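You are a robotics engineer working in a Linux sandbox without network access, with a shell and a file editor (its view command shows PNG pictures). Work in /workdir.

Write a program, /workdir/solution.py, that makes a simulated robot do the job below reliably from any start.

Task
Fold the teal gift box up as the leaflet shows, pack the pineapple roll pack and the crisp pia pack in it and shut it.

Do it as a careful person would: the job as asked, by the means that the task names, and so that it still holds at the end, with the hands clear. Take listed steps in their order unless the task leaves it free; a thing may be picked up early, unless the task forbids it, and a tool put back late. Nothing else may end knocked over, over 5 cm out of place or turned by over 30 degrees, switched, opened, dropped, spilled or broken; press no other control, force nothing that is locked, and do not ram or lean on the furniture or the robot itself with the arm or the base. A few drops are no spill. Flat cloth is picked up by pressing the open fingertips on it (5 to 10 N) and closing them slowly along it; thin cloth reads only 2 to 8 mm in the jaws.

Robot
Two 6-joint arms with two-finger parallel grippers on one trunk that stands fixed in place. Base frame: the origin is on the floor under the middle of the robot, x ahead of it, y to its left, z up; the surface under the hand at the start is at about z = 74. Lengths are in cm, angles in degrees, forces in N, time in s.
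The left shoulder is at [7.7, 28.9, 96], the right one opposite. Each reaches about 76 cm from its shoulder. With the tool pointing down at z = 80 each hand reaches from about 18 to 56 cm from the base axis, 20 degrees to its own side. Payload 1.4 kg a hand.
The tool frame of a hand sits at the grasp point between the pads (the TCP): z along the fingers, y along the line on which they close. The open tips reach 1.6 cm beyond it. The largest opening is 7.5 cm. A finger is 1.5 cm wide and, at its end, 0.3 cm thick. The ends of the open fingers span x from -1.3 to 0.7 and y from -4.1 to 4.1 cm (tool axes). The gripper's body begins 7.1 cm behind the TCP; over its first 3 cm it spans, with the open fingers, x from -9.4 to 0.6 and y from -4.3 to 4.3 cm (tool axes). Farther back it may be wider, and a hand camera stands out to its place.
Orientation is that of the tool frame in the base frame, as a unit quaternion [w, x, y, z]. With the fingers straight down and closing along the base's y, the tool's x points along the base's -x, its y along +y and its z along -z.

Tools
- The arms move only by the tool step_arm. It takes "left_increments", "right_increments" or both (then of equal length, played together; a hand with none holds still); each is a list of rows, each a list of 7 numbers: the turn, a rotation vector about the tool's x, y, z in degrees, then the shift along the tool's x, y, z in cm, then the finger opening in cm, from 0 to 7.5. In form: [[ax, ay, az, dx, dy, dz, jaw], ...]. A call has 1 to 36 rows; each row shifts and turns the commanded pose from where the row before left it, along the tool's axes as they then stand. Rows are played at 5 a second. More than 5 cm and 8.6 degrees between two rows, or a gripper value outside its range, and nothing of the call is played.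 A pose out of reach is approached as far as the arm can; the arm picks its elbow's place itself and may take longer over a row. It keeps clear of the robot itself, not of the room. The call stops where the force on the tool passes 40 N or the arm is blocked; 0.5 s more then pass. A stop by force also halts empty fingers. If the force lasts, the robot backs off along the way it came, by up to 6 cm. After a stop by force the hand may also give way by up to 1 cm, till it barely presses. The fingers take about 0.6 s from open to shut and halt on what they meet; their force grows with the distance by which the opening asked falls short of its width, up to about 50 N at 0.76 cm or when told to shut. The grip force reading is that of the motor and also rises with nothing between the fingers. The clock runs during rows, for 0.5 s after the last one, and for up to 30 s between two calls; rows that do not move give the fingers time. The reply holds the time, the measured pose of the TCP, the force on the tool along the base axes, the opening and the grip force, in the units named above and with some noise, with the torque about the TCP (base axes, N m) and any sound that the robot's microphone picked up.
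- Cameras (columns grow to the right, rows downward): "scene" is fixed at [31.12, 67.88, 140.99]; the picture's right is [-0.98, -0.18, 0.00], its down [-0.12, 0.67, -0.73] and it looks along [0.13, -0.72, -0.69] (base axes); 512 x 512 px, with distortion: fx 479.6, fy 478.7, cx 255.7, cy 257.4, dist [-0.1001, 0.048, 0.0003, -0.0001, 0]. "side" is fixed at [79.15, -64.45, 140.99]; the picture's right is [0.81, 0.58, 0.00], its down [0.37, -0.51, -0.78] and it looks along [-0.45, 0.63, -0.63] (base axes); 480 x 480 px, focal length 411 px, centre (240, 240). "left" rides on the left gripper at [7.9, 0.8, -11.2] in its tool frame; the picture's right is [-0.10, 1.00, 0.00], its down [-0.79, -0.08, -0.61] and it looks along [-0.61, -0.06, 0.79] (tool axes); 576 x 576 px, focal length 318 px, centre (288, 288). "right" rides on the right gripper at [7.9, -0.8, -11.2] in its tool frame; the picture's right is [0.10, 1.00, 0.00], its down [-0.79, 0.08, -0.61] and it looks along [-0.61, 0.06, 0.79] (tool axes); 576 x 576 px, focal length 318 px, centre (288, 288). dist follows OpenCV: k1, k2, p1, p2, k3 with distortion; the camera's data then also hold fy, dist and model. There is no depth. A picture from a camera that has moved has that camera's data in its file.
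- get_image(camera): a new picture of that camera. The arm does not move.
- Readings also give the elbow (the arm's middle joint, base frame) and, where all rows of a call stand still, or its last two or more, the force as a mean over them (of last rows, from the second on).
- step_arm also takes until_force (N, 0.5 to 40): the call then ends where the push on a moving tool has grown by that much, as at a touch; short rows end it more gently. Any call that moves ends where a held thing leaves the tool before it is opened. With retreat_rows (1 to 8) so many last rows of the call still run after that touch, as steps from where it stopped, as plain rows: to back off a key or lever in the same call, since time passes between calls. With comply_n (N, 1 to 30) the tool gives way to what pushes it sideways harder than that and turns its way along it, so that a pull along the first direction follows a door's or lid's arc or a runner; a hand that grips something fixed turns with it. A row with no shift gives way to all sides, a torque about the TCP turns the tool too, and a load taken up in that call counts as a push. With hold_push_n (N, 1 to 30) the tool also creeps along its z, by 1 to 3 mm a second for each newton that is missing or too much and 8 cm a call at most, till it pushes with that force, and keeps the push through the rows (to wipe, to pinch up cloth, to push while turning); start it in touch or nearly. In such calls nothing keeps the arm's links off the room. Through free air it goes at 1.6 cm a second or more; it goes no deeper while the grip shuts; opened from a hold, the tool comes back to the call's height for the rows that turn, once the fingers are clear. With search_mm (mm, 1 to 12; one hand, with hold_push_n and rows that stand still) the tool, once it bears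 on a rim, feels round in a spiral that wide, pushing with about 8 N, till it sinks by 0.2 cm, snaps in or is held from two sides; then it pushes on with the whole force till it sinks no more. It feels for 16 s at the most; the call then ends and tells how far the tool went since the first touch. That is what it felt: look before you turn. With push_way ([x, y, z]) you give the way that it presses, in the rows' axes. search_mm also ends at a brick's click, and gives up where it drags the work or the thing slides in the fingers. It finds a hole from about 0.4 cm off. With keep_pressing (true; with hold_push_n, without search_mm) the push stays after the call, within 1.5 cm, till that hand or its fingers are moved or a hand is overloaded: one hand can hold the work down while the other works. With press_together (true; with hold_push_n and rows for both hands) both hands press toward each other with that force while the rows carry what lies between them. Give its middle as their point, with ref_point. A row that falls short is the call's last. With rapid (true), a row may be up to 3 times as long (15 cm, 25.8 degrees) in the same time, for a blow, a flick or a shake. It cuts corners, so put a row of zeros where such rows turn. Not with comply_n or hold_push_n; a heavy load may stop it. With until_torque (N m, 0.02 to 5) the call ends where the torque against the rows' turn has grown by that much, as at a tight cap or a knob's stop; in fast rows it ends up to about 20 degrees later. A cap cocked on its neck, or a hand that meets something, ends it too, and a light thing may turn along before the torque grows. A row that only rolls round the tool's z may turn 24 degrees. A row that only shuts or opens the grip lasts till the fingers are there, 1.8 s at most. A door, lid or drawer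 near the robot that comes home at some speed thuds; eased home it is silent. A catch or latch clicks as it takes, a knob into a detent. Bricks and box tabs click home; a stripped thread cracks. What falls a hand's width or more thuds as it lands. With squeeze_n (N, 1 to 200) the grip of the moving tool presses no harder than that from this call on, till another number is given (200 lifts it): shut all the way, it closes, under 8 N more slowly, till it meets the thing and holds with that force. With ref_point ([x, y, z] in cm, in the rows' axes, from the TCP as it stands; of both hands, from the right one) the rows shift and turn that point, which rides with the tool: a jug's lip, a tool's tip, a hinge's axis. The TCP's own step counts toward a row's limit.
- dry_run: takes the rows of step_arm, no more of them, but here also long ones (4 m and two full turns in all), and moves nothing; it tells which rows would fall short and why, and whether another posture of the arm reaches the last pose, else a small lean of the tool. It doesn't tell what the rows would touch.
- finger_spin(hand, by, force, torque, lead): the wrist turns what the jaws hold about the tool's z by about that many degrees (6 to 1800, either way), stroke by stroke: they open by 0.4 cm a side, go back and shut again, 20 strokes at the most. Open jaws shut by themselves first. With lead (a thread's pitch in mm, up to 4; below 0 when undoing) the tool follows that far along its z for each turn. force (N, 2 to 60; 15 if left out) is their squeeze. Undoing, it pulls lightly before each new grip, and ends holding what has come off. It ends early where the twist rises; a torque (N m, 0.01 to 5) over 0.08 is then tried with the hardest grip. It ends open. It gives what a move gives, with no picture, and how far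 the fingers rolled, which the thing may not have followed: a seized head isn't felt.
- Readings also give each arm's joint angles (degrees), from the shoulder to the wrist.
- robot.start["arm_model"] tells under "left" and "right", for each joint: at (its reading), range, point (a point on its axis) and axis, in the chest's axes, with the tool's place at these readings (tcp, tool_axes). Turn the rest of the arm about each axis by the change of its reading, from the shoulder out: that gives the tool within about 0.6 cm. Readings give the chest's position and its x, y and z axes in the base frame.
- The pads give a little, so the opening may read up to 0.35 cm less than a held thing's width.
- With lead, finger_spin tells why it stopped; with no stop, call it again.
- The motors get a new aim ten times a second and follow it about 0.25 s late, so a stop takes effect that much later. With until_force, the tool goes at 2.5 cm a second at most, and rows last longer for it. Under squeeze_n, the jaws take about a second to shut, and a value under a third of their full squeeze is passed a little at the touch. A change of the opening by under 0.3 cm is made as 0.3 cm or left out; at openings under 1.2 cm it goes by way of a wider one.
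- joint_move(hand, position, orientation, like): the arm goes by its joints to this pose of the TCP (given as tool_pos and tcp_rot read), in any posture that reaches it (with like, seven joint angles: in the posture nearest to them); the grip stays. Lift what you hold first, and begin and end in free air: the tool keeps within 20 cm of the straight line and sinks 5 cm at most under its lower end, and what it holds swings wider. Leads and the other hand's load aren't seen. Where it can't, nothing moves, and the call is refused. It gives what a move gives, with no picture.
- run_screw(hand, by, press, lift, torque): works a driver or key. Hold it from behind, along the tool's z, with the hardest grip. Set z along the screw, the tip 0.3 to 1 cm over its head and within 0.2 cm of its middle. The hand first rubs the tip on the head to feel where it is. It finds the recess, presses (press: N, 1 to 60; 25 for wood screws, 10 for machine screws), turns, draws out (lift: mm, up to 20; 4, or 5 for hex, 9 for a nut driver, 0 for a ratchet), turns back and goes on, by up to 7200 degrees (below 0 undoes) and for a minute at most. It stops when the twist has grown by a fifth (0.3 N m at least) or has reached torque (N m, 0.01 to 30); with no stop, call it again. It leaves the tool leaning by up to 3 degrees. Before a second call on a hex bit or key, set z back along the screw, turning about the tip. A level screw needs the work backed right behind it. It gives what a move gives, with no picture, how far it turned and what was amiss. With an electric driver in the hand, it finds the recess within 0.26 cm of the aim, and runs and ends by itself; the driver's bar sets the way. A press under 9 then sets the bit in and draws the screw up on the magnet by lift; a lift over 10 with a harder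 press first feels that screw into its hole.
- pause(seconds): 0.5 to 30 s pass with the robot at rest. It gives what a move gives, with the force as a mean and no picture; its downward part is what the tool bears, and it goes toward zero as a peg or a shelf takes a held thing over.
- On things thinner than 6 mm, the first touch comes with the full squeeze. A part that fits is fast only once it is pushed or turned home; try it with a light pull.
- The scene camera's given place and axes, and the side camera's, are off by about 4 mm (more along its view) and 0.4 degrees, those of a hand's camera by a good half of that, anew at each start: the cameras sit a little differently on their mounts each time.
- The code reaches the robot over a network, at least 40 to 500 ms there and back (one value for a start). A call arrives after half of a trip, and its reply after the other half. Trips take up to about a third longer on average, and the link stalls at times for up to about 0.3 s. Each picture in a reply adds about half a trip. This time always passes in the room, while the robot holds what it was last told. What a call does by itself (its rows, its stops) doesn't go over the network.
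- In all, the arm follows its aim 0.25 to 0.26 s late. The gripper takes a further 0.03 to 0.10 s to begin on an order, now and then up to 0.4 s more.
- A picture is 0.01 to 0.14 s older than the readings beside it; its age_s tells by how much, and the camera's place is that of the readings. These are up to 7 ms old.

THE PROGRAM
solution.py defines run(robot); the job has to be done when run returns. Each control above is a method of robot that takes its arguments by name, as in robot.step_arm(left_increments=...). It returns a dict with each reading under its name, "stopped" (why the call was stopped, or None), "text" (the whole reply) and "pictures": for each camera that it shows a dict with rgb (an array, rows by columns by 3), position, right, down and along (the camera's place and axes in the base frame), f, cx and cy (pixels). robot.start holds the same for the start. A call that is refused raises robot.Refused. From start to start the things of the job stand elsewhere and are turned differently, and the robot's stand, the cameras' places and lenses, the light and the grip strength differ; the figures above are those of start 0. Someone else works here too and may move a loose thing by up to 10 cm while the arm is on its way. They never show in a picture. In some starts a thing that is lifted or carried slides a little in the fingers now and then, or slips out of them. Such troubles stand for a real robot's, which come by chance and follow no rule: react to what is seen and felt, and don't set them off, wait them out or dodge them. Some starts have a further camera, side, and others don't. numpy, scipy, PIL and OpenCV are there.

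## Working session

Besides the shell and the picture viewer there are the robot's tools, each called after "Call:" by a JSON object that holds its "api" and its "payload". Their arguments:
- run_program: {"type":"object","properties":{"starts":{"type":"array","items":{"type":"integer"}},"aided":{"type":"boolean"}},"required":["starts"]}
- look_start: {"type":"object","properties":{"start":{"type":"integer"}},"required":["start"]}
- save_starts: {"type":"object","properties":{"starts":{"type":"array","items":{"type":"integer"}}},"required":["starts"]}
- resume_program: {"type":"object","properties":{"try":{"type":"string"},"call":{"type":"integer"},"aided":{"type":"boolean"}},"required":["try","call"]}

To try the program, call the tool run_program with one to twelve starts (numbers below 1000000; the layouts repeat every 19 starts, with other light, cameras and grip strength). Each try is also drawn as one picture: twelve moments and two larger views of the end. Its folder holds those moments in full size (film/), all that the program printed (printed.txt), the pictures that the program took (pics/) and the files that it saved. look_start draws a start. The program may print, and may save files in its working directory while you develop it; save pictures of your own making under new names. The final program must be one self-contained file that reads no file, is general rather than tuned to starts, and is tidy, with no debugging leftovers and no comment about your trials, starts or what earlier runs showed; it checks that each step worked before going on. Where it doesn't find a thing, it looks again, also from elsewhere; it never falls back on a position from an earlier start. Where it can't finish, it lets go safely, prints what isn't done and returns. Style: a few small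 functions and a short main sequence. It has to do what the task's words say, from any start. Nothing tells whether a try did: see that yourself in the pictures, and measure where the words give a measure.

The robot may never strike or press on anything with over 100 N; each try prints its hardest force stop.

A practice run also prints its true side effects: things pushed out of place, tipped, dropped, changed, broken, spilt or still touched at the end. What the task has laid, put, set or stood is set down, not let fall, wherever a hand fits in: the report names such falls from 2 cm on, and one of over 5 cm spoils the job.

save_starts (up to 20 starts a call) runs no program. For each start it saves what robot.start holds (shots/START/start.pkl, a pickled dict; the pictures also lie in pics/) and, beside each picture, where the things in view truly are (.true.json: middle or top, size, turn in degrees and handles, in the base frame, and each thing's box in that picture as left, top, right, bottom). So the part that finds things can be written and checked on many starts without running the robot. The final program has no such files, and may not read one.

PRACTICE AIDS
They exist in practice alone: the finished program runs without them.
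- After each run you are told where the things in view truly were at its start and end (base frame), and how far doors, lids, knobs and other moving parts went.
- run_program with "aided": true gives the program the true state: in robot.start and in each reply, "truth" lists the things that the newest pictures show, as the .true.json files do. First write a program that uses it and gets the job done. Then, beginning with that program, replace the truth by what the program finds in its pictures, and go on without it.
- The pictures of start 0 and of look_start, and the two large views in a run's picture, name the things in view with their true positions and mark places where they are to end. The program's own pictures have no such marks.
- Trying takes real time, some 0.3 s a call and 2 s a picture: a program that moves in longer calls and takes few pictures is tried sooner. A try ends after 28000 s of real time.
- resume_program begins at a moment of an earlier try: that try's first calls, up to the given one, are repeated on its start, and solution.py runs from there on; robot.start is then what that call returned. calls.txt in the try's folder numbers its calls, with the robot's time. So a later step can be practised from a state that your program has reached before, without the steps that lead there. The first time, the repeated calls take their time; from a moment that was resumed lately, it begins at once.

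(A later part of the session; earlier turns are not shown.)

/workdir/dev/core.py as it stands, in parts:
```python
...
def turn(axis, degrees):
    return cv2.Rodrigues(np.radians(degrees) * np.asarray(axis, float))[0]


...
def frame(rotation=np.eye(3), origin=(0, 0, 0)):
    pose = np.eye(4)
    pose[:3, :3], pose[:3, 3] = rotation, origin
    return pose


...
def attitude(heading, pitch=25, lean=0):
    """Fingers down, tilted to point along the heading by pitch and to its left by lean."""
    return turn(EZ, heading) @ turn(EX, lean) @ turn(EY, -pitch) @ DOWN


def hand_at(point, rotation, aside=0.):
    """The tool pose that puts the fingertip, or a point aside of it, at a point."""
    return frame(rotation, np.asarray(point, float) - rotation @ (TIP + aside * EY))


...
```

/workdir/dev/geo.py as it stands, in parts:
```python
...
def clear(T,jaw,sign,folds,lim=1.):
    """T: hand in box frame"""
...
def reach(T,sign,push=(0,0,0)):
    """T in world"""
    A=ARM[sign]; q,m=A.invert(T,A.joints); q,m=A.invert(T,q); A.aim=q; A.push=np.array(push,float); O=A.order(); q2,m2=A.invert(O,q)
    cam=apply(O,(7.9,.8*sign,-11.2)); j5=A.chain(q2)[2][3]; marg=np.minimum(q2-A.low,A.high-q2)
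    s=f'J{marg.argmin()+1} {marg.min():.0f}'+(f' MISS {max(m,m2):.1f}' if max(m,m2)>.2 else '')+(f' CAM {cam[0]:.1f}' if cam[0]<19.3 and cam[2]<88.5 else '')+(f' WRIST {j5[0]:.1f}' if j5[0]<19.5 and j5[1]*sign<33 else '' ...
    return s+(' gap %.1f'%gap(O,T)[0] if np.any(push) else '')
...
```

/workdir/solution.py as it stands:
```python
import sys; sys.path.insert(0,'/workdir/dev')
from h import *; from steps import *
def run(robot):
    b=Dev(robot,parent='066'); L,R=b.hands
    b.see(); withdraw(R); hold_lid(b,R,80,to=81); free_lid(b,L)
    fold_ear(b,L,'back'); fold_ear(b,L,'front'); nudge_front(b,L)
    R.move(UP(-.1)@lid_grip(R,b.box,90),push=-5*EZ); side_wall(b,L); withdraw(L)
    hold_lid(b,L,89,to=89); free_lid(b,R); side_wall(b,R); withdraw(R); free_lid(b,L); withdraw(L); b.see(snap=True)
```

```bash
cd /workdir; cat dev/h.py; echo -----; cat dev/model.py; echo -----; cat dev/geo.py; echo ----; cat dev/fake.py; echo ----
```

```text
import sys,glob,copy,pickle,os; sys.path.insert(0,'/workdir/dev')
from core import *
np.set_printoptions(precision=2,suppress=True,linewidth=200)
CAL0={'left':[-0.95,-0.21,1.9,-7.2,-2.07,-0.49,-2.21,-0.16,0.4],'right':[-0.45,-0.13,0.87,1.48,-0.58,2.97,0.82,-0.31,-0.23]}
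SHORT={'front wall':'F','back wall':'B','left front ear':'LFe','right front ear':'RFe','left back ear':'LBe','right back ear':'RBe','left outer wall':'LO','left wall top':'LT','left inner wall':'LI','right outer wall':'RO','right wall top':'RT','right inner wall':'RI','lid':'lid','left lid wing':'LW','right lid wing':'RW','tuck flap':'tk'}
KEYS=('sent','aim','goal','drag','trim','push','jaw','error')
class Spy:
    def __init__(s,robot,dev): s._r=robot; s._d=dev; s.start=robot.start; s.Refused=robot.Refused
    def __getattr__(s,n):
        f=getattr(s._r,n)
        def g(**k):
            r=f(**k); s._d.after(n,k,r); return r
        return g
class Dev:
    def __init__(s,robot,start=0,parent=None):
        s.robot=Spy(robot,s); m=pickle.load(open(f'/workdir/shots/{start}/start.pkl','rb'))['arm_model']
        s.L,s.R=(Hand(s.robot,h,m[h]) for h in('left','right')); s.hands=[s.L,s.R]; s.states={}; s.n=0; s.npic=0; s.truth=robot.start.get('truth'); s.ang={}
        s.out=open('log.txt','a'); s.clock=robot.start['clock']; s.box=None
        for H in s.hands: H.error=np.array(CAL0[H.side]); H.rebase()
        if parent:
            st=pickle.load(open(glob.glob(f'/workdir/runs/{parent}*/state.pkl')[0],'rb')); k=min(st,key=lambda k:abs(k-s.clock)); print('resume',k,s.clock)
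            for H in s.hands: H.__dict__.update(copy.deepcopy(st[k][H.side]))
            s.box=st[k]['box']; s.ang=dict(st[k].get('ang',{})); s.n=st[k]['n']; s.states={a:v for a,v in st.items() if a<=k}
        else: s.upd()
    def after(s,n,k,r):
        s.n+=1
        if r.get('truth') is not None: s.truth=r['truth']
        if n=='step_arm':
            s.last=r
            for H in s.hands: H.read(r)
            s.clock=r['clock']; s.states[s.clock]={H.side:copy.deepcopy({k:getattr(H,k) for k in KEYS}) for H in s.hands}; s.states[s.clock].update(box=s.box,n=s.n,ang=dict(s.ang))
            pickle.dump(s.states,open('state.pkl','wb'))
            snd=[l for l in r['text'].split('\n') if 'sound' in l or 'click' in l or 'heard' in l]
            if snd: print(s.n,snd)
            print(s.n,r['clock'],[(r[h+'_contact_force'],r[h+'_width'],s.where(H).round(1).tolist(),np.round(gap(H.sent,H.reading),1).tolist()) for h,H in zip(('left','right'),s.hands)],[h[0] for h in k if 'incr' in h],file=s.out,flush=True)
    def upd(s):
        for t in s.truth or []:
            if t['name']=='teal gift box': s.box=frame(turn(EZ,t['yaw']+90),[*t['centre'][:2],74])
    def look(s,cam): return s.robot.get_image(camera=cam)['pictures'][cam]
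    def see(s,tag='',cam='side',snap=False):
        p=s.look(cam); s.upd(); s.state(tag)
        if snap: s.keep(p,cam)
    def state(s,tag=''):
        a={}; bx=None
        for t in s.truth or []:
            n=t['name'][14:]
            if n in SHORT: a[SHORT[n]]=t['now']
            if t['name']=='teal gift box': bx=(t['centre'],t['yaw']+90,t['tilt'])
        s.ang.update(a); print(f"#{s.n} {tag} {bx} "+' '.join(f'{k}={a[k]:.0f}' for k in SHORT.values() if k in a and abs(a[k])>1.5))
    def keep(s,p,c):
        s.npic+=1; pickle.dump((p,s.box,{H.side:(H.true_pose(),H.reading,H.jaw) for H in s.hands},s.truth),open(f'snap{s.npic:02d}_{c}.pkl','wb'))
    def snap(s,*cams):
        for c in cams or ('scene','side'): s.keep(s.look(c),c)
    def where(s,H,aside=0): return apply(np.linalg.inv(s.box),H.tip(aside))
    def err(s,H): return H.tip()-apply(H.goal,TIP)
-----
from core import *

CARD = .3


def mirrored(half):
    return half + [(x, -y) for x, y in half[::-1]]


def blank_panels():
    """Each panel of the flat blank: its parent, its crease (a point and an axis) and its outline."""
    ear = [(6.15, 8), (6.15, 13.4), (10, 13.4), (11.55, 10.7), (11.65, 8)]
    panels = {
        'base': (None, (0, 0), EX, mirrored([(-5.85, 8.25), (5.85, 8.25)])),
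        'front': ('base', (-5.85, 0), EY, mirrored([(-10.85, .3), (-11.3, .9), (-11.85, 1), (-11.85, 8), (-5.85, 8)])),
        'back': ('base', (5.85, 0), -EY, mirrored([(5.85, 8), (11.95, 8)])),
        'lid': ('back', (11.95, 0), -EY, mirrored([(11.95, 7.2), (23.4, 7.2)])),
        'tuck': ('lid', (23.4, 0), -EY, mirrored([(23.4, 6.7), (26.8, 6.7), (27.9, 6.4), (28.55, 5.6), (28.8, 4.7)]))}
    for side, sign in ('left', 1), ('right', -1):
        for name, parent, outline in (
                ('front ear', 'front', [(-x, y) for x, y in ear[::-1]]),
                ('back ear', 'back', ear),
                ('wing', 'lid', [(12, 7.2), (12.6, 8.8), (13.5, 10), (15, 11.3), (16.8, 12.35), (20.6, 12.35), (22.7, 7.2)]),
                ('outer', 'base', [(-5.85, 8.25), (-5.85, 14.35), (5.85, 14.35), (5.85, 8.25)]),
                ('top', f'{side} outer', [(-5.6, 14.35), (-5.6, 15.1), (5.6, 15.1), (5.6, 14.35)]),
                ('inner', f'{side} top', [(-5.4, 15.1), (-5.25, 20.9), (5.25, 20.9), (5.4, 15.1)])):
            outline = [(x, sign * y) for x, y in outline][::sign]
            panels[f'{side} {name}'] = (parent, outline[0], sign * EX, outline)
    return panels


PANELS = blank_panels()


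def panel_pose(name, folds):
    """Where a panel of the flat blank goes in the box's frame when the creases stand at these angles."""
    parent, point, axis, _ = PANELS[name]
    if parent is None:
        return np.eye(4)
    pivot, rotation = np.array([*point, CARD / 2]), turn(axis, folds.get(name, 0))
    return panel_pose(parent, folds) @ frame(rotation, pivot - rotation @ pivot)
-----
"""offline checks: hand cloud, clearances, drawings, fake robot"""
import sys,pickle; sys.path.insert(0,'/workdir/dev')
from model import *
np.set_printoptions(precision=1,suppress=True,linewidth=200)
def boxpts(lo,hi,d=.6):
    g=np.stack(np.meshgrid(*[np.linspace(a,b,max(2,int((b-a)/d)+1)) for a,b in zip(lo,hi)]),-1).reshape(-1,3); return g[((g==lo)|(g==hi)).any(1)]
def cloud(jaw,sign=1):
    C={}; F=[]
    for z in np.arange(1.6,-7.2,-.3):
        lo=np.interp(z,[-5.3,-3.3,-2,-.3,1.6],[-9.4,-6,-4,-2,-.3]); t=np.interp(z,[-7,1.6],[1.9,.3])
        for x in np.linspace(lo,.55,int((.55-lo)/.4)+2):
            for y in (0,t): F+=[(x,jaw/2+y,z),(x,-jaw/2-y,z)]
    F=np.array(F); C['tip']=F[F[:,2]>0]; C['finger']=F[F[:,2]<=0]
    C['body']=boxpts((-10,-4.3,-10.2),(.6,4.3,-7.1))
    C['motor']=np.array([(-4.7+3.3*np.cos(a),3.3*np.sin(a),z) for a in np.arange(0,6.28,.25) for z in np.arange(-24,-10,.7)])
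    c=np.array([7.9,.8*sign,-11.2]); C['cam']=np.r_[c+np.array([.8,0,-1])+boxpts((-1.3,)*3,(1.3,)*3),np.linspace((-1.5,0,-15),c+(.8,0,-1),20)]
    return C
def dist_panel(name,folds,P):
    Q=apply(np.linalg.inv(panel_pose(name,folds)),P); poly=np.array(PANELS[name][3],np.float32)
    a=poly[None]; b=np.roll(poly,-1,0)[None]; q=Q[:,None,:2]; t=np.clip(((q-a)*(b-a)).sum(2)/((b-a)**2).sum(2),0,1); d=np.linalg.norm(a+t[...,None]*(b-a)-q,axis=2).min(1)
    cr=((a[...,1]>q[...,1])!=(b[...,1]>q[...,1]))&(q[...,0]<(b-a)[...,0]*(q-a)[...,1]/((b-a)[...,1]+1e-9)+a[...,0]); d[cr.sum(1)%2==1]=0
    return np.hypot(d,Q[:,2]-.15)-.15
def clear(T,jaw,sign,folds,lim=1.):
    """T: hand in box frame"""
    out=[]
    for part,P in cloud(jaw,sign).items():
        P=apply(T,P)
        if P[:,2].min()<lim and part not in('tip','finger'): out.append(f'{part}/table {P[:,2].min():.1f}')
        for n in PANELS:
            if part in('tip','finger') and np.allclose(panel_pose(n,folds),np.eye(4)): continue
            d=dist_panel(n,folds,P).min()
            if d<lim: out.append(f'{part}/{n} {d:.1f}')
    return ', '.join(out)
def between(Ta,ja,Tb,jb):
    from scipy.spatial import cKDTree
    return cKDTree(apply(Ta,np.vstack(list(cloud(ja,1).values())))).query(apply(Tb,np.vstack(list(cloud(jb,-1).values()))))[0].min()
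ST=pickle.load(open('/workdir/shots/0/start.pkl','rb'))
ARM={s:Arm(ST,k,ST['arm_model'][k]) for s,k in((1,'left'),(-1,'right'))}
def reach(T,sign,push=(0,0,0)):
    """T in world"""
    A=ARM[sign]; q,m=A.invert(T,A.joints); q,m=A.invert(T,q); A.aim=q; A.push=np.array(push,float); O=A.order(); q2,m2=A.invert(O,q)
    cam=apply(O,(7.9,.8*sign,-11.2)); j5=A.chain(q2)[2][3]; marg=np.minimum(q2-A.low,A.high-q2)
    s=f'J{marg.argmin()+1} {marg.min():.0f}'+(f' MISS {max(m,m2):.1f}' if max(m,m2)>.2 else '')+(f' CAM {cam[0]:.1f}' if cam[0]<19.3 and cam[2]<88.5 else '')+(f' WRIST {j5[0]:.1f}' if j5[0]<19.5 and j5[1]*sign<33 else '')
    return s+(' gap %.1f'%gap(O,T)[0] if np.any(push) else '')
def draw(scenes,S=300,k=7.5):
    rows=[]
    for folds,hands in scenes:
        ims=[]
        for u,v,o in((EX,EZ,(0,10)),(-EY,EZ,(0,10)),(EX,EY,(0,0))):
            im=np.full((S,S,3),255,np.uint8); px=lambda P:np.c_[S/2+k*(P@u-o[0]),S/2-k*(P@v-o[1])].astype(np.int32)
            for T,jaw,sign in hands:
                for x,y in px(apply(T,np.vstack(list(cloud(jaw,sign).values())))): cv2.circle(im,(int(x),int(y)),1,(255,170,120) if sign>0 else (130,130,255),-1)
            for n,(_,_,_,poly) in PANELS.items(): cv2.polylines(im,[px(apply(panel_pose(n,folds),np.c_[poly,[.15]*len(poly)]))],True,(0,110,0),1,cv2.LINE_AA)
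            ims.append(im)
        rows.append(np.vstack(ims))
    cv2.imwrite('/tmp/a.png',np.hstack(rows))
----
"""dev/py dev/fake.py RUN CALL : runs solution.py on a kinematic stand-in, reports reach / trunk / hand-hand trouble"""
import sys,os,glob,pickle,runpy,io,contextlib; sys.path.insert(0,'/workdir/dev')
from geo import *
import collections
class Fake:
    Refused=RuntimeError
    def __init__(s,run=None,call=None):
        s.A={k:Arm(ST,k,ST['arm_model'][k]) for k in('left','right')}; s.T={k:a.sent for k,a in s.A.items()}; s.jaw=dict(left=7.5,right=7.5); s.clock=0; s.n=0; s.truth=None
        s.true=dict(s.T); s.hands=None; s.warn=collections.OrderedDict()
        if run:
            st=pickle.load(open(glob.glob(f'/workdir/runs/{run}*/state.pkl')[0],'rb')); s.clock=next(k for k in st if st[k]['n']==call); v=st[s.clock]; s.n=call
            for k,a in s.A.items(): s.T[k]=v[k]['sent']; a.joints=v[k]['aim']; s.jaw[k]=v[k]['jaw']
        s.start=s.reply(); s.start['arm_model']=ST['arm_model']
    def reply(s):
        r={'clock':s.clock,'stopped':None,'text':'','chest position':ST['chest position'],'truth':None}
        for k,a in s.A.items():
            H=s.hands and s.hands[k]; q=H.aim if H else a.joints; T=a.chain(q)[0]; x,y,z,w=Rotation.from_matrix(T[:3,:3]).as_quat(); s.true[k]=T
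            r.update({k+'_tool_pos':T[:3,3],k+'_tcp_rot':[w,x,y,z],k+'_joint angles':np.insert(q,2,0),k+'_width':s.jaw[k],k+'_contact_force':[0,0,0],k+'_wrist_torque':[0,0,0],k+'_gripper_force':0})
        return r
    def step_arm(s,**kw):
        import gc,core
        s.hands=s.hands or {o.side:o for o in gc.get_objects() if isinstance(o,core.Hand)}; s.n+=1; w={}
        for k,a in s.A.items():
            sg=1 if k=='left' else -1; rows=kw.get(k+'_increments',[])
            for i,row in enumerate(rows):
                s.T[k]=s.T[k]@frame(turn(row[:3],1),row[3:6]); s.jaw[k]=row[6]; a.joints,m=a.invert(s.T[k],a.joints); cam=apply(s.T[k],(7.9,.8*sg,-11.2)); j5=a.chain(a.joints)[2][3]
                if m>.2: w[k+' MISS '+str(a.joints.round())[:0]]=round(m,1); print(a.joints,file=sys.stderr) if i==len(rows)-1 else 0
                if cam[0]<19.3 and cam[2]<88.5: w[k+' CAM']=round(cam[0],1)
                if j5[0]<19.5 and j5[1]*sg<33: w[k+' WRIST']=round(j5[0],1)
                if i%3==0 or i==len(rows)-1:
                    o='left' if k=='right' else 'right'; P={k:s.T[k],o:s.true[o]}
                    if gap(*P.values())[0]<25:
                        d=between(P['left'],s.jaw['left'],P['right'],s.jaw['right'])
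                        if d<3: w['hands']=min(round(d,1),w.get('hands',9))
            s.clock+=len(rows)*.1
        r=s.reply(); s.clock+=.5
        for k in s.A:
            d,an=gap(s.T[k],s.true[k])
            if k+'_increments' in kw and (d>8.5 or an>17): w[k+' gap']=round(d,1)
        if w: print('  call',s.n,{k:float(v) for k,v in w.items()},file=sys.stderr)
        return r
    def pause(s,seconds): s.n+=1; s.clock+=seconds; return s.reply()
    def get_image(s,camera): s.n+=1; return {'pictures':{camera:ST['pictures'][camera]}}
if __name__=='__main__':
    os.makedirs('/tmp/fake',exist_ok=True); os.chdir('/tmp/fake'); f=Fake(*([sys.argv[1],int(sys.argv[2])] if len(sys.argv)>2 else []))
    with contextlib.redirect_stdout(io.StringIO()): runpy.run_path('/workdir/solution.py')['run'](f)
    print('ok',f.n)
----
```

Call:
{"api": "resume_program", "payload": {"try": "066_start0", "call": 155, "aided": true}}

```text
start 0: the program crashed; ended at 356 s after 42 calls; force stops 0; side effects: gift mailer lid is still touched; gift mailer right dust is still touched; gift mailer left side is still touched; gift mailer left inner is still touched; gift mailer left dust is still touched; picture: runs/072_start0/film.png
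truly, at the start (base frame, cm): teal gift box middle [40.6, -2.6, 74.1], turned -77.0 degrees; pineapple roll pack middle [43.1, 26.3, 74.9], turned -55.0 degrees; teal gift box inside top [41.0, -2.5, 74.3], turned -77.0 degrees; crisp pia pack middle [38.5, -33.0, 74.9], turned 35.0 degrees; teal gift box right front ear middle [34.4, -14.9, 74.1], turned to -0.0 degrees (shut 90.0, open 0.0); teal gift box left front ear middle [29.7, 5.8, 74.1], turned to -0.0 degrees (shut 90.0, open 0.0); teal gift box left wall top middle [37.3, 11.8, 74.1], turned to 0.0 degrees (shut 90.0, open 0.0); teal gift box right outer wall middle [43.1, -13.7, 74.1], turned to -0.0 degrees (shut 90.0, open 0.0); teal gift box left outer wall middle [38.1, 8.5, 74.1], turned to -0.0 degrees (shut 90.0, open 0.0); teal gift box left inner wall middle [36.6, 15.0, 74.1], turned to 0.0 degrees (shut 90.0, open 0.0); teal gift box right wall top middle [43.9, -17.0, 74.1], turned to 0.0 degrees (shut 90.0, open 0.0); teal gift box right inner wall middle [44.6, -20.3, 74.1], turned to 0.0 degrees (shut 90.0, open 0.0); teal gift box front wall middle [31.9, -4.6, 74.1], turned to 0.0 degrees (shut 90.0, open 0.0); teal gift box right back ear middle [51.6, -11.0, 74.1], turned to 0.0 degrees (shut 90.0, open 0.0); teal gift box left back ear middle [46.9, 9.7, 74.1], turned to 0.0 degrees (shut 90.0, open 0.0); teal gift box back wall middle [49.4, -0.6, 74.1], turned to -0.0 degrees (shut 90.0, open 0.0)
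truly, at the end (base frame, cm): teal gift box middle [41.6, 0.7, 74.1], turned -85.0 degrees; pineapple roll pack middle [44.4, 27.0, 74.9], turned -43.0 degrees; teal gift box inside top [42.0, 0.7, 74.3], turned -85.0 degrees; crisp pia pack middle [38.5, -33.0, 74.9], turned 35.0 degrees; teal gift box left inner wall middle [41.1, 7.0, 77.9], turned to 89.3 degrees (shut 90.0, open 0.0); teal gift box left outer wall middle [40.9, 8.9, 77.2], turned to 90.4 degrees (shut 90.0, open 0.0); teal gift box left wall top middle [41.0, 8.6, 80.4], turned to 63.9 degrees (shut 90.0, open 0.0); teal gift box right lid wing middle [49.2, -8.2, 86.0], turned to 1.5 degrees (shut 90.0, open 0.0); teal gift box left front ear middle [37.4, 8.3, 77.3], turned to 90.4 degrees (shut 90.0, open 0.0); teal gift box left back ear middle [44.8, 8.8, 77.5], turned to 92.9 degrees (shut 90.0, open 0.0); teal gift box lid middle [48.4, 1.2, 85.9], turned to 9.6 degrees (shut 90.0, open 0.0); teal gift box front wall middle [35.5, 0.2, 77.2], turned to 84.7 degrees (shut 90.0, open 0.0); teal gift box back wall middle [48.0, 1.2, 77.2], turned to 80.8 degrees (shut 90.0, open 0.0); teal gift box right back ear middle [46.1, -7.2, 77.4], turned to 85.0 degrees (shut 90.0, open 0.0); teal gift box tuck flap middle [48.3, 1.2, 94.3], turned to 1.3 degrees (shut 90.0, open 0.0); teal gift box left lid wing middle [47.2, 6.2, 86.0], turned to 159.2 degrees (shut 90.0, open 0.0)
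truly, parts that move: teal gift box right front ear turns from 90 (shut) to 0 (open) degrees: -0 at the start, -22.4 to 155.1 on the way, 82.6 at the end; teal gift box left front ear turns from 90 (shut) to 0 (open) degrees: -0 at the start, -23.7 to 157.9 on the way, 90.4 at the end; teal gift box left wall top turns from 90 (shut) to 0 (open) degrees: 0 at the start, -3.1 to 63.9 on the way, 63.9 at the end; teal gift box right outer wall turns from 90 (shut) to 0 (open) degrees: -0 at the start, -0 to 2.2 on the way, 0.5 at the end; teal gift box left outer wall turns from 90 (shut) to 0 (open) degrees: -0 at the start, -0 to 90.5 on the way, 90.4 at the end; teal gift box left inner wall turns from 90 (shut) to 0 (open) degrees: 0 at the start, 0 to 89.3 on the way, 89.3 at the end; teal gift box right wall top turns from 90 (shut) to 0 (open) degrees: 0 at the start, 0 to 0.6 on the way, 0.5 at the end; teal gift box right inner wall turns from 90 (shut) to 0 (open) degrees: 0 at the start, 0 to 15.7 on the way, 15.7 at the end
e=85 lid=4 LW=4 RW=4
#170 ear 90 [-0.46 -0.39 -0.2 ] ([41.1, 2.0, 74.2], 8.0, 0) F=76 B=78 LFe=-11 LBe=106 RBe=85 LI=16 lid=3 LW=13 RW=4
#174 over [0.23 0.11 0.15] ([41.1, 2.0, 74.2], 8.0, 0) F=76 B=78 LFe=-11 LBe=156 RBe=85 LI=16 lid=3 LW=13 RW=4
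#176 out ([41.1, 2.0, 74.2], 8.0, 0) B=78 LFe=-11 RFe=83 LBe=86 RBe=85 LI=16 lid=3 LW=13 RW=4
#179 ear 90 [ 0.11 -0.27  0.21] ([41.1, 2.0, 74.2], 8.0, 0) F=83 B=78 LFe=104 LBe=86 RBe=85 LI=16 lid=3 LW=13 RW=4
#182 over [-0.04 -0.1  -0.02] ([41.1, 2.0, 74.1], 8.0, 0) F=77 B=78 LFe=149 RFe=83 LBe=86 RBe=85 LI=16 lid=3 RW=4
#184 out ([41.1, 2.0, 74.2], 8.0, 0) B=78 LFe=82 RFe=83 LBe=86 RBe=85 LI=16 lid=3 LW=13 RW=3
#188 nudged [ 0.24 -0.07  0.12] ([41.1, 2.0, 74.2], 7.0, 0) F=92 B=78 LFe=82 RFe=83 LBe=86 RBe=85 LI=16 lid=3 RW=3
#190  ([41.1, 2.0, 74.2], 7.0, 0) F=88 B=78 LFe=82 RFe=83 LBe=86 RBe=85 lid=3 LW=13 RW=3
#196 90 [ 0.8   2.24 -0.87] ([41.7, 0.0, 74.2], 5.0, 0) B=78 LFe=91 RFe=83 LBe=90 RBe=85 LO=90 LI=5 lid=13 LW=87 RW=2
Traceback (most recent call last):
  File "solution.py", line 7, in run
    R.move(UP(-.1)@lid_grip(R,b.box,90),push=-5*EZ); side_wall(b,L); withdraw(L)
                                                     ~~~~~~~~~^^^^^
  File "/workdir/dev/steps.py", line 139, in side_wall
    go([(3.6,8.2,28,6.5,.5,-1.6),(3.3,6.7,24,6.2,0,-2.2),(3.7,4.6,13,5.2,0,-2),(5,2.6,4,3.8,0,-1.5),(5.7,1.6,0,3,0,-1)],step=.7); H.settle(.3,1); b.see('250 %s'%b.err(H))
    ~~^^^^^^^^^^^^^^^^^^^^^^^^^^^^^^^^^^^^^^^^^^^^^^^^^^^^^^^^^^^^^^^^^^^^^^^^^^^^^^^^^^^^^^^^^^^^^^^^^^^^^^^^^^^^^^^^^^^^^^^^^^
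  File "/workdir/dev/steps.py", line 135, in go
    def go(way,**k): H.move(*[at(*w[:4]) for w in way],jaw=[w[3] for w in way],push=[(0,-s*w[4],w[5]) for w in way],**k)
                     ~~~~~~^^^^^^^^^^^^^^^^^^^^^^^^^^^^^^^^^^^^^^^^^^^^^^^^^^^^^^^^^^^^^^^^^^^^^^^^^^^^^^^^^^^^^^^^^^^^^
  File "/workdir/dev/core.py", line 169, in move
    play({self: self.plan(*poses, **how)}, **options)
    ~~~~^^^^^^^^^^^^^^^^^^^^^^^^^^^^^^^^^^^^^^^^^^^^^
  File "/workdir/dev/core.py", line 203, in play
    raise Trouble(reply['stopped'] or next(line for line in reply['text'].split('\n') if 'short' in line))
core.Trouble: stopped in row 15 (left hand): the held thing left the tool; the commanded pose is now the measured one
```

View /workdir/runs/072_start0/film.png

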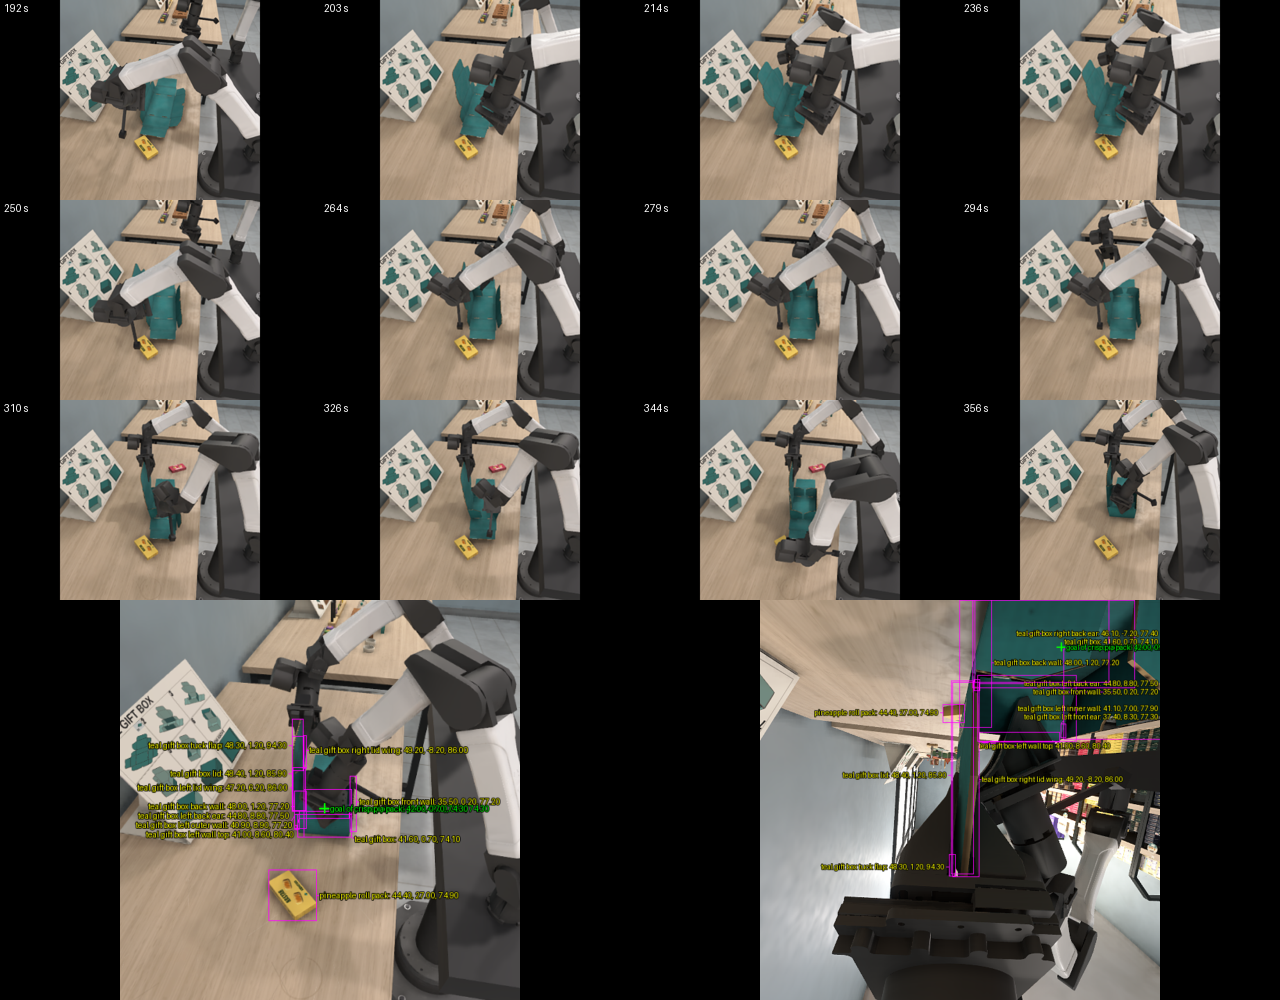

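```bash
cd /workdir; cat runs/072_start0/printed.txt | head -20; ls runs/072_start0/ runs/072_start0/film runs/072_start0/pics | head -80; cat runs/072_start0/log.txt | tail -12
```

```text
resume 286.3 286.3
#156  ([41.1, 2.0, 74.1], 8.0, 0) F=76 B=78 RFe=83 LBe=-2 RBe=85 RI=16 lid=4 LW=4
#163 held 0.22 [ 0.24 -0.03 -0.3 ] ([41.1, 1.9, 74.2], 8.0, 0) B=77 RFe=83 LBe=-2 RBe=85 lid=4 LW=4 RW=4
#170 ear 90 [-0.46 -0.39 -0.2 ] ([41.1, 2.0, 74.2], 8.0, 0) F=76 B=78 LFe=-11 LBe=106 RBe=85 LI=16 lid=3 LW=13 RW=4
#174 over [0.23 0.11 0.15] ([41.1, 2.0, 74.2], 8.0, 0) F=76 B=78 LFe=-11 LBe=156 RBe=85 LI=16 lid=3 LW=13 RW=4
#176 out ([41.1, 2.0, 74.2], 8.0, 0) B=78 LFe=-11 RFe=83 LBe=86 RBe=85 LI=16 lid=3 LW=13 RW=4
#179 ear 90 [ 0.11 -0.27  0.21] ([41.1, 2.0, 74.2], 8.0, 0) F=83 B=78 LFe=104 LBe=86 RBe=85 LI=16 lid=3 LW=13 RW=4
#182 over [-0.04 -0.1  -0.02] ([41.1, 2.0, 74.1], 8.0, 0) F=77 B=78 LFe=149 RFe=83 LBe=86 RBe=85 LI=16 lid=3 RW=4
#184 out ([41.1, 2.0, 74.2], 8.0, 0) B=78 LFe=82 RFe=83 LBe=86 RBe=85 LI=16 lid=3 LW=13 RW=3
#188 nudged [ 0.24 -0.07  0.12] ([41.1, 2.0, 74.2], 7.0, 0) F=92 B=78 LFe=82 RFe=83 LBe=86 RBe=85 LI=16 lid=3 RW=3
#190  ([41.1, 2.0, 74.2], 7.0, 0) F=88 B=78 LFe=82 RFe=83 LBe=86 RBe=85 lid=3 LW=13 RW=3
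#196 90 [ 0.8   2.24 -0.87] ([41.7, 0.0, 74.2], 5.0, 0) B=78 LFe=91 RFe=83 LBe=90 RBe=85 LO=90 LI=5 lid=13 LW=87 RW=2
Traceback (most recent call last):
  File "solution.py", line 7, in run
    R.move(UP(-.1)@lid_grip(R,b.box,90),push=-5*EZ); side_wall(b,L); withdraw(L)
                                                     ~~~~~~~~~^^^^^
runs/072_start0/:
calls.txt
film
film.png
log.txt
pics
printed.txt
solution.py
state.pkl

runs/072_start0/film:
00_192s.png
01_203s.png
02_214s.png
03_236s.png
04_250s.png
05_264s.png
06_279s.png
07_294s.png
08_310s.png
09_326s.png
10_344s.png
11_356s.png

runs/072_start0/pics:
199_side.json
199_side.png
207_side.json
207_side.png
215_side.json
215_side.png
219_side.json
219_side.png
221_side.json
221_side.png
224_side.json
224_side.png
227_side.json
227_side.png
230_side.json
230_side.png
234_side.json
234_side.png
236_side.json
236_side.png
243_side.json
243_side.png
181 326.3 [([-3.5, 1.4, 1.3], 0.0, [-4.0, 4.8, 2.3], [0.7, 0.9]), ([4.6, 0.2, 4.4], 0.22, [7.8, -5.5, 11.0], [2.4, 4.9])] ['l']
183 330.2 [([-1.6, 0.5, -2.3], 0.0, [-1.5, 12.0, 9.1], [1.2, 1.2]), ([5.4, -0.9, 4.9], 0.22, [7.8, -5.5, 11.0], [2.4, 4.9])] ['l']
185 332.4 [([-0.7, -0.8, 2.3], 0.0, [-10.5, 5.1, 3.8], [0.6, 0.6]), ([4.9, -0.4, 4.3], 0.22, [7.8, -5.5, 11.0], [2.4, 4.9])] ['l']
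186 334.0 [([-4.6, 1.5, 1.1], 0.0, [-6.3, 4.8, 4.3], [0.7, 0.5]), ([5.1, 0.1, 4.3], 0.22, [7.8, -5.5, 10.9], [2.4, 4.9])] ['l']
187 335.0 [([0.0, -0.9, 2.0], 0.0, [-6.4, 4.9, 4.1], [1.3, 1.9]), ([5.6, -0.6, 6.1], 0.22, [7.8, -5.5, 10.9], [2.4, 4.9])] ['l']
189 338.1 [([0.0, 0.7, -2.3], 0.0, [-9.0, 5.0, 10.0], [1.1, 1.2]), ([4.9, -0.2, 4.9], 0.22, [7.9, -5.4, 10.9], [2.4, 4.9])] ['l']
191 339.3 [([0.0, 1.4, -2.5], 0.0, [-9.1, 5.1, 9.9], [1.2, 1.3]), ([4.3, -0.8, 5.8], 0.22, [5.7, -5.5, 11.2], [2.4, 5.2])] ['r']
192 343.7 [([-1.0, 0.0, 0.2], 0.0, [-1.1, 22.5, 0.9], [0.3, 1.3]), ([3.9, 0.8, 5.2], 0.22, [5.8, -5.5, 11.2], [2.5, 5.3])] ['l']
193 344.6 [([-0.2, 1.1, 1.8], 0.0, [-1.3, 22.2, 0.9], [0.7, 1.3]), ([3.7, 0.3, 6.0], 0.22, [5.8, -5.5, 11.2], [2.5, 5.3])] ['l']
194 346.8 [([1.4, 3.3, -2.0], 0.0, [-1.4, 19.6, 0.8], [0.9, 0.7]), ([4.0, -0.7, 6.0], 0.22, [5.8, -5.5, 11.2], [2.5, 5.3])] ['l']
195 351.6 [([-2.7, 5.2, 1.1], 6.45, [-0.1, 9.4, 6.9], [2.8, 6.2]), ([4.1, -7.1, 8.2], 0.24, [7.1, -7.9, 11.0], [3.5, 5.1])] ['l']
197 355.7 [([-0.3, 0.8, 3.5], 2.97, [-0.5, 7.6, 2.3], [1.5, 2.2]), ([-0.2, -0.5, 1.8], 0.22, [6.6, -4.9, 11.2], [3.1, 5.0])] ['l']
```

```bash
cd /workdir
cat > /tmp/t.py <<E
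from geo import *
box=frame(turn(EZ,8),(41.1,2,74))
W=[(22.3,.9,45,0),(18.6,3,45,0),(17.8,5.2,45,0),(16.2,7.6,42,3),(13.8,9.3,38,6),(11.3,10.3,36,6),(8.6,10.6,35,6.5),(6.3,10.3,33,6.5),(4.5,9.5,32,6.5),(3.6,8.2,28,6.5),(3.3,6.7,24,6.2),(3.7,4.6,13,5.2),(5,2.6,4,3.8),(5.7,1.6,0,3),(7.9,1.4,-14,1)]
folds={'back':90,'lid':5,'front':88,'left wing':16,'left front ear':88,'left back ear':88,'right front ear':88,'right back ear':88}
for pitch,x in (28,-1.2),(34,-1),(38,-.8),(42,-.5):
    print(pitch,x)
    for y,z,lean,jaw in W[4:]:
        T=hand_at((x,y,z),attitude(0,pitch,-lean),-jaw/2)
        print('  ',y,z,', '.join(c for c in clear(T,jaw,1,folds,1.5).split(', ') if 'ear' not in c),reach(box@T,1))
E
dev/py /tmp/t.py
```

```text
28 -1.2
   13.8 9.3  J3 25
   11.3 10.3  J3 27
   8.6 10.6  J3 29
   6.3 10.3  J3 32
   4.5 9.5 finger/lid 1.4, finger/left wing 1.1 J3 34
   3.6 8.2 finger/lid 0.5, finger/tuck 0.4, finger/left wing 0.6 J3 37
   3.3 6.7 finger/lid 0.2, finger/tuck 0.5, finger/left wing 0.2, body/lid 0.9, body/tuck 0.6, body/left wing 0.9 J3 40
   3.7 4.6 finger/lid 0.4, finger/tuck 1.3, finger/left wing -0.1, body/lid 0.5, body/tuck 0.7, body/left wing -0.0 J3 47
   5 2.6 finger/lid 0.6, finger/left wing -0.1, body/lid 0.7, body/left wing -0.1 J3 52
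   5.7 1.6 finger/lid 0.7, finger/left wing -0.1, body/lid 0.8, body/left wing -0.1 J3 55
   7.9 1.4 finger/lid 0.7, finger/left wing 0.4, body/lid 0.8, body/left wing 0.1 J5 56
34 -1
   13.8 9.3  J3 19
   11.3 10.3  J3 22
   8.6 10.6  J3 24
   6.3 10.3  J3 28
   4.5 9.5  J3 30
   3.6 8.2 finger/lid 1.5, finger/tuck 1.2, finger/left wing 1.5 J3 33
   3.3 6.7 finger/lid 1.1, finger/tuck 1.1, finger/left wing 1.0 J3 35
   3.7 4.6 finger/lid 1.3, finger/left wing 0.2, body/left wing 1.1 J3 42
   5 2.6 finger/lid 1.4, finger/left wing 0.3, body/left wing 0.5 J3 47
   5.7 1.6 finger/left wing 0.6, body/left wing 0.6 J3 50
   7.9 1.4 finger/front 1.1, finger/left wing 1.3, body/front 1.0, body/left wing 1.1 J5 51
38 -0.8
   13.8 9.3  J3 16
   11.3 10.3  J3 19
   8.6 10.6  J3 21
   6.3 10.3  J3 25
   4.5 9.5  J3 27
   3.6 8.2  J3 30
   3.3 6.7 finger/left wing 1.4 J3 33
   3.7 4.6 finger/left wing 0.7 J3 39
   5 2.6 finger/left wing 0.9, body/left wing 1.3 J3 44
   5.7 1.6 finger/front 1.2, finger/left wing 1.2, body/left wing 1.3 J3 47
   7.9 1.4 finger/front 0.8, body/front 0.6 J5 48
42 -0.5
   13.8 9.3  J3 13
   11.3 10.3  J3 16
   8.6 10.6  J3 19
   6.3 10.3  J3 22
   4.5 9.5  J3 25
   3.6 8.2  J3 28
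   3.3 6.7  J3 30
   3.7 4.6 finger/left wing 1.2 J3 37
   5 2.6 finger/left wing 1.3 J3 42
   5.7 1.6 finger/front 1.0 J3 44
   7.9 1.4 finger/front 0.5, body/front 0.2 J5 45
```

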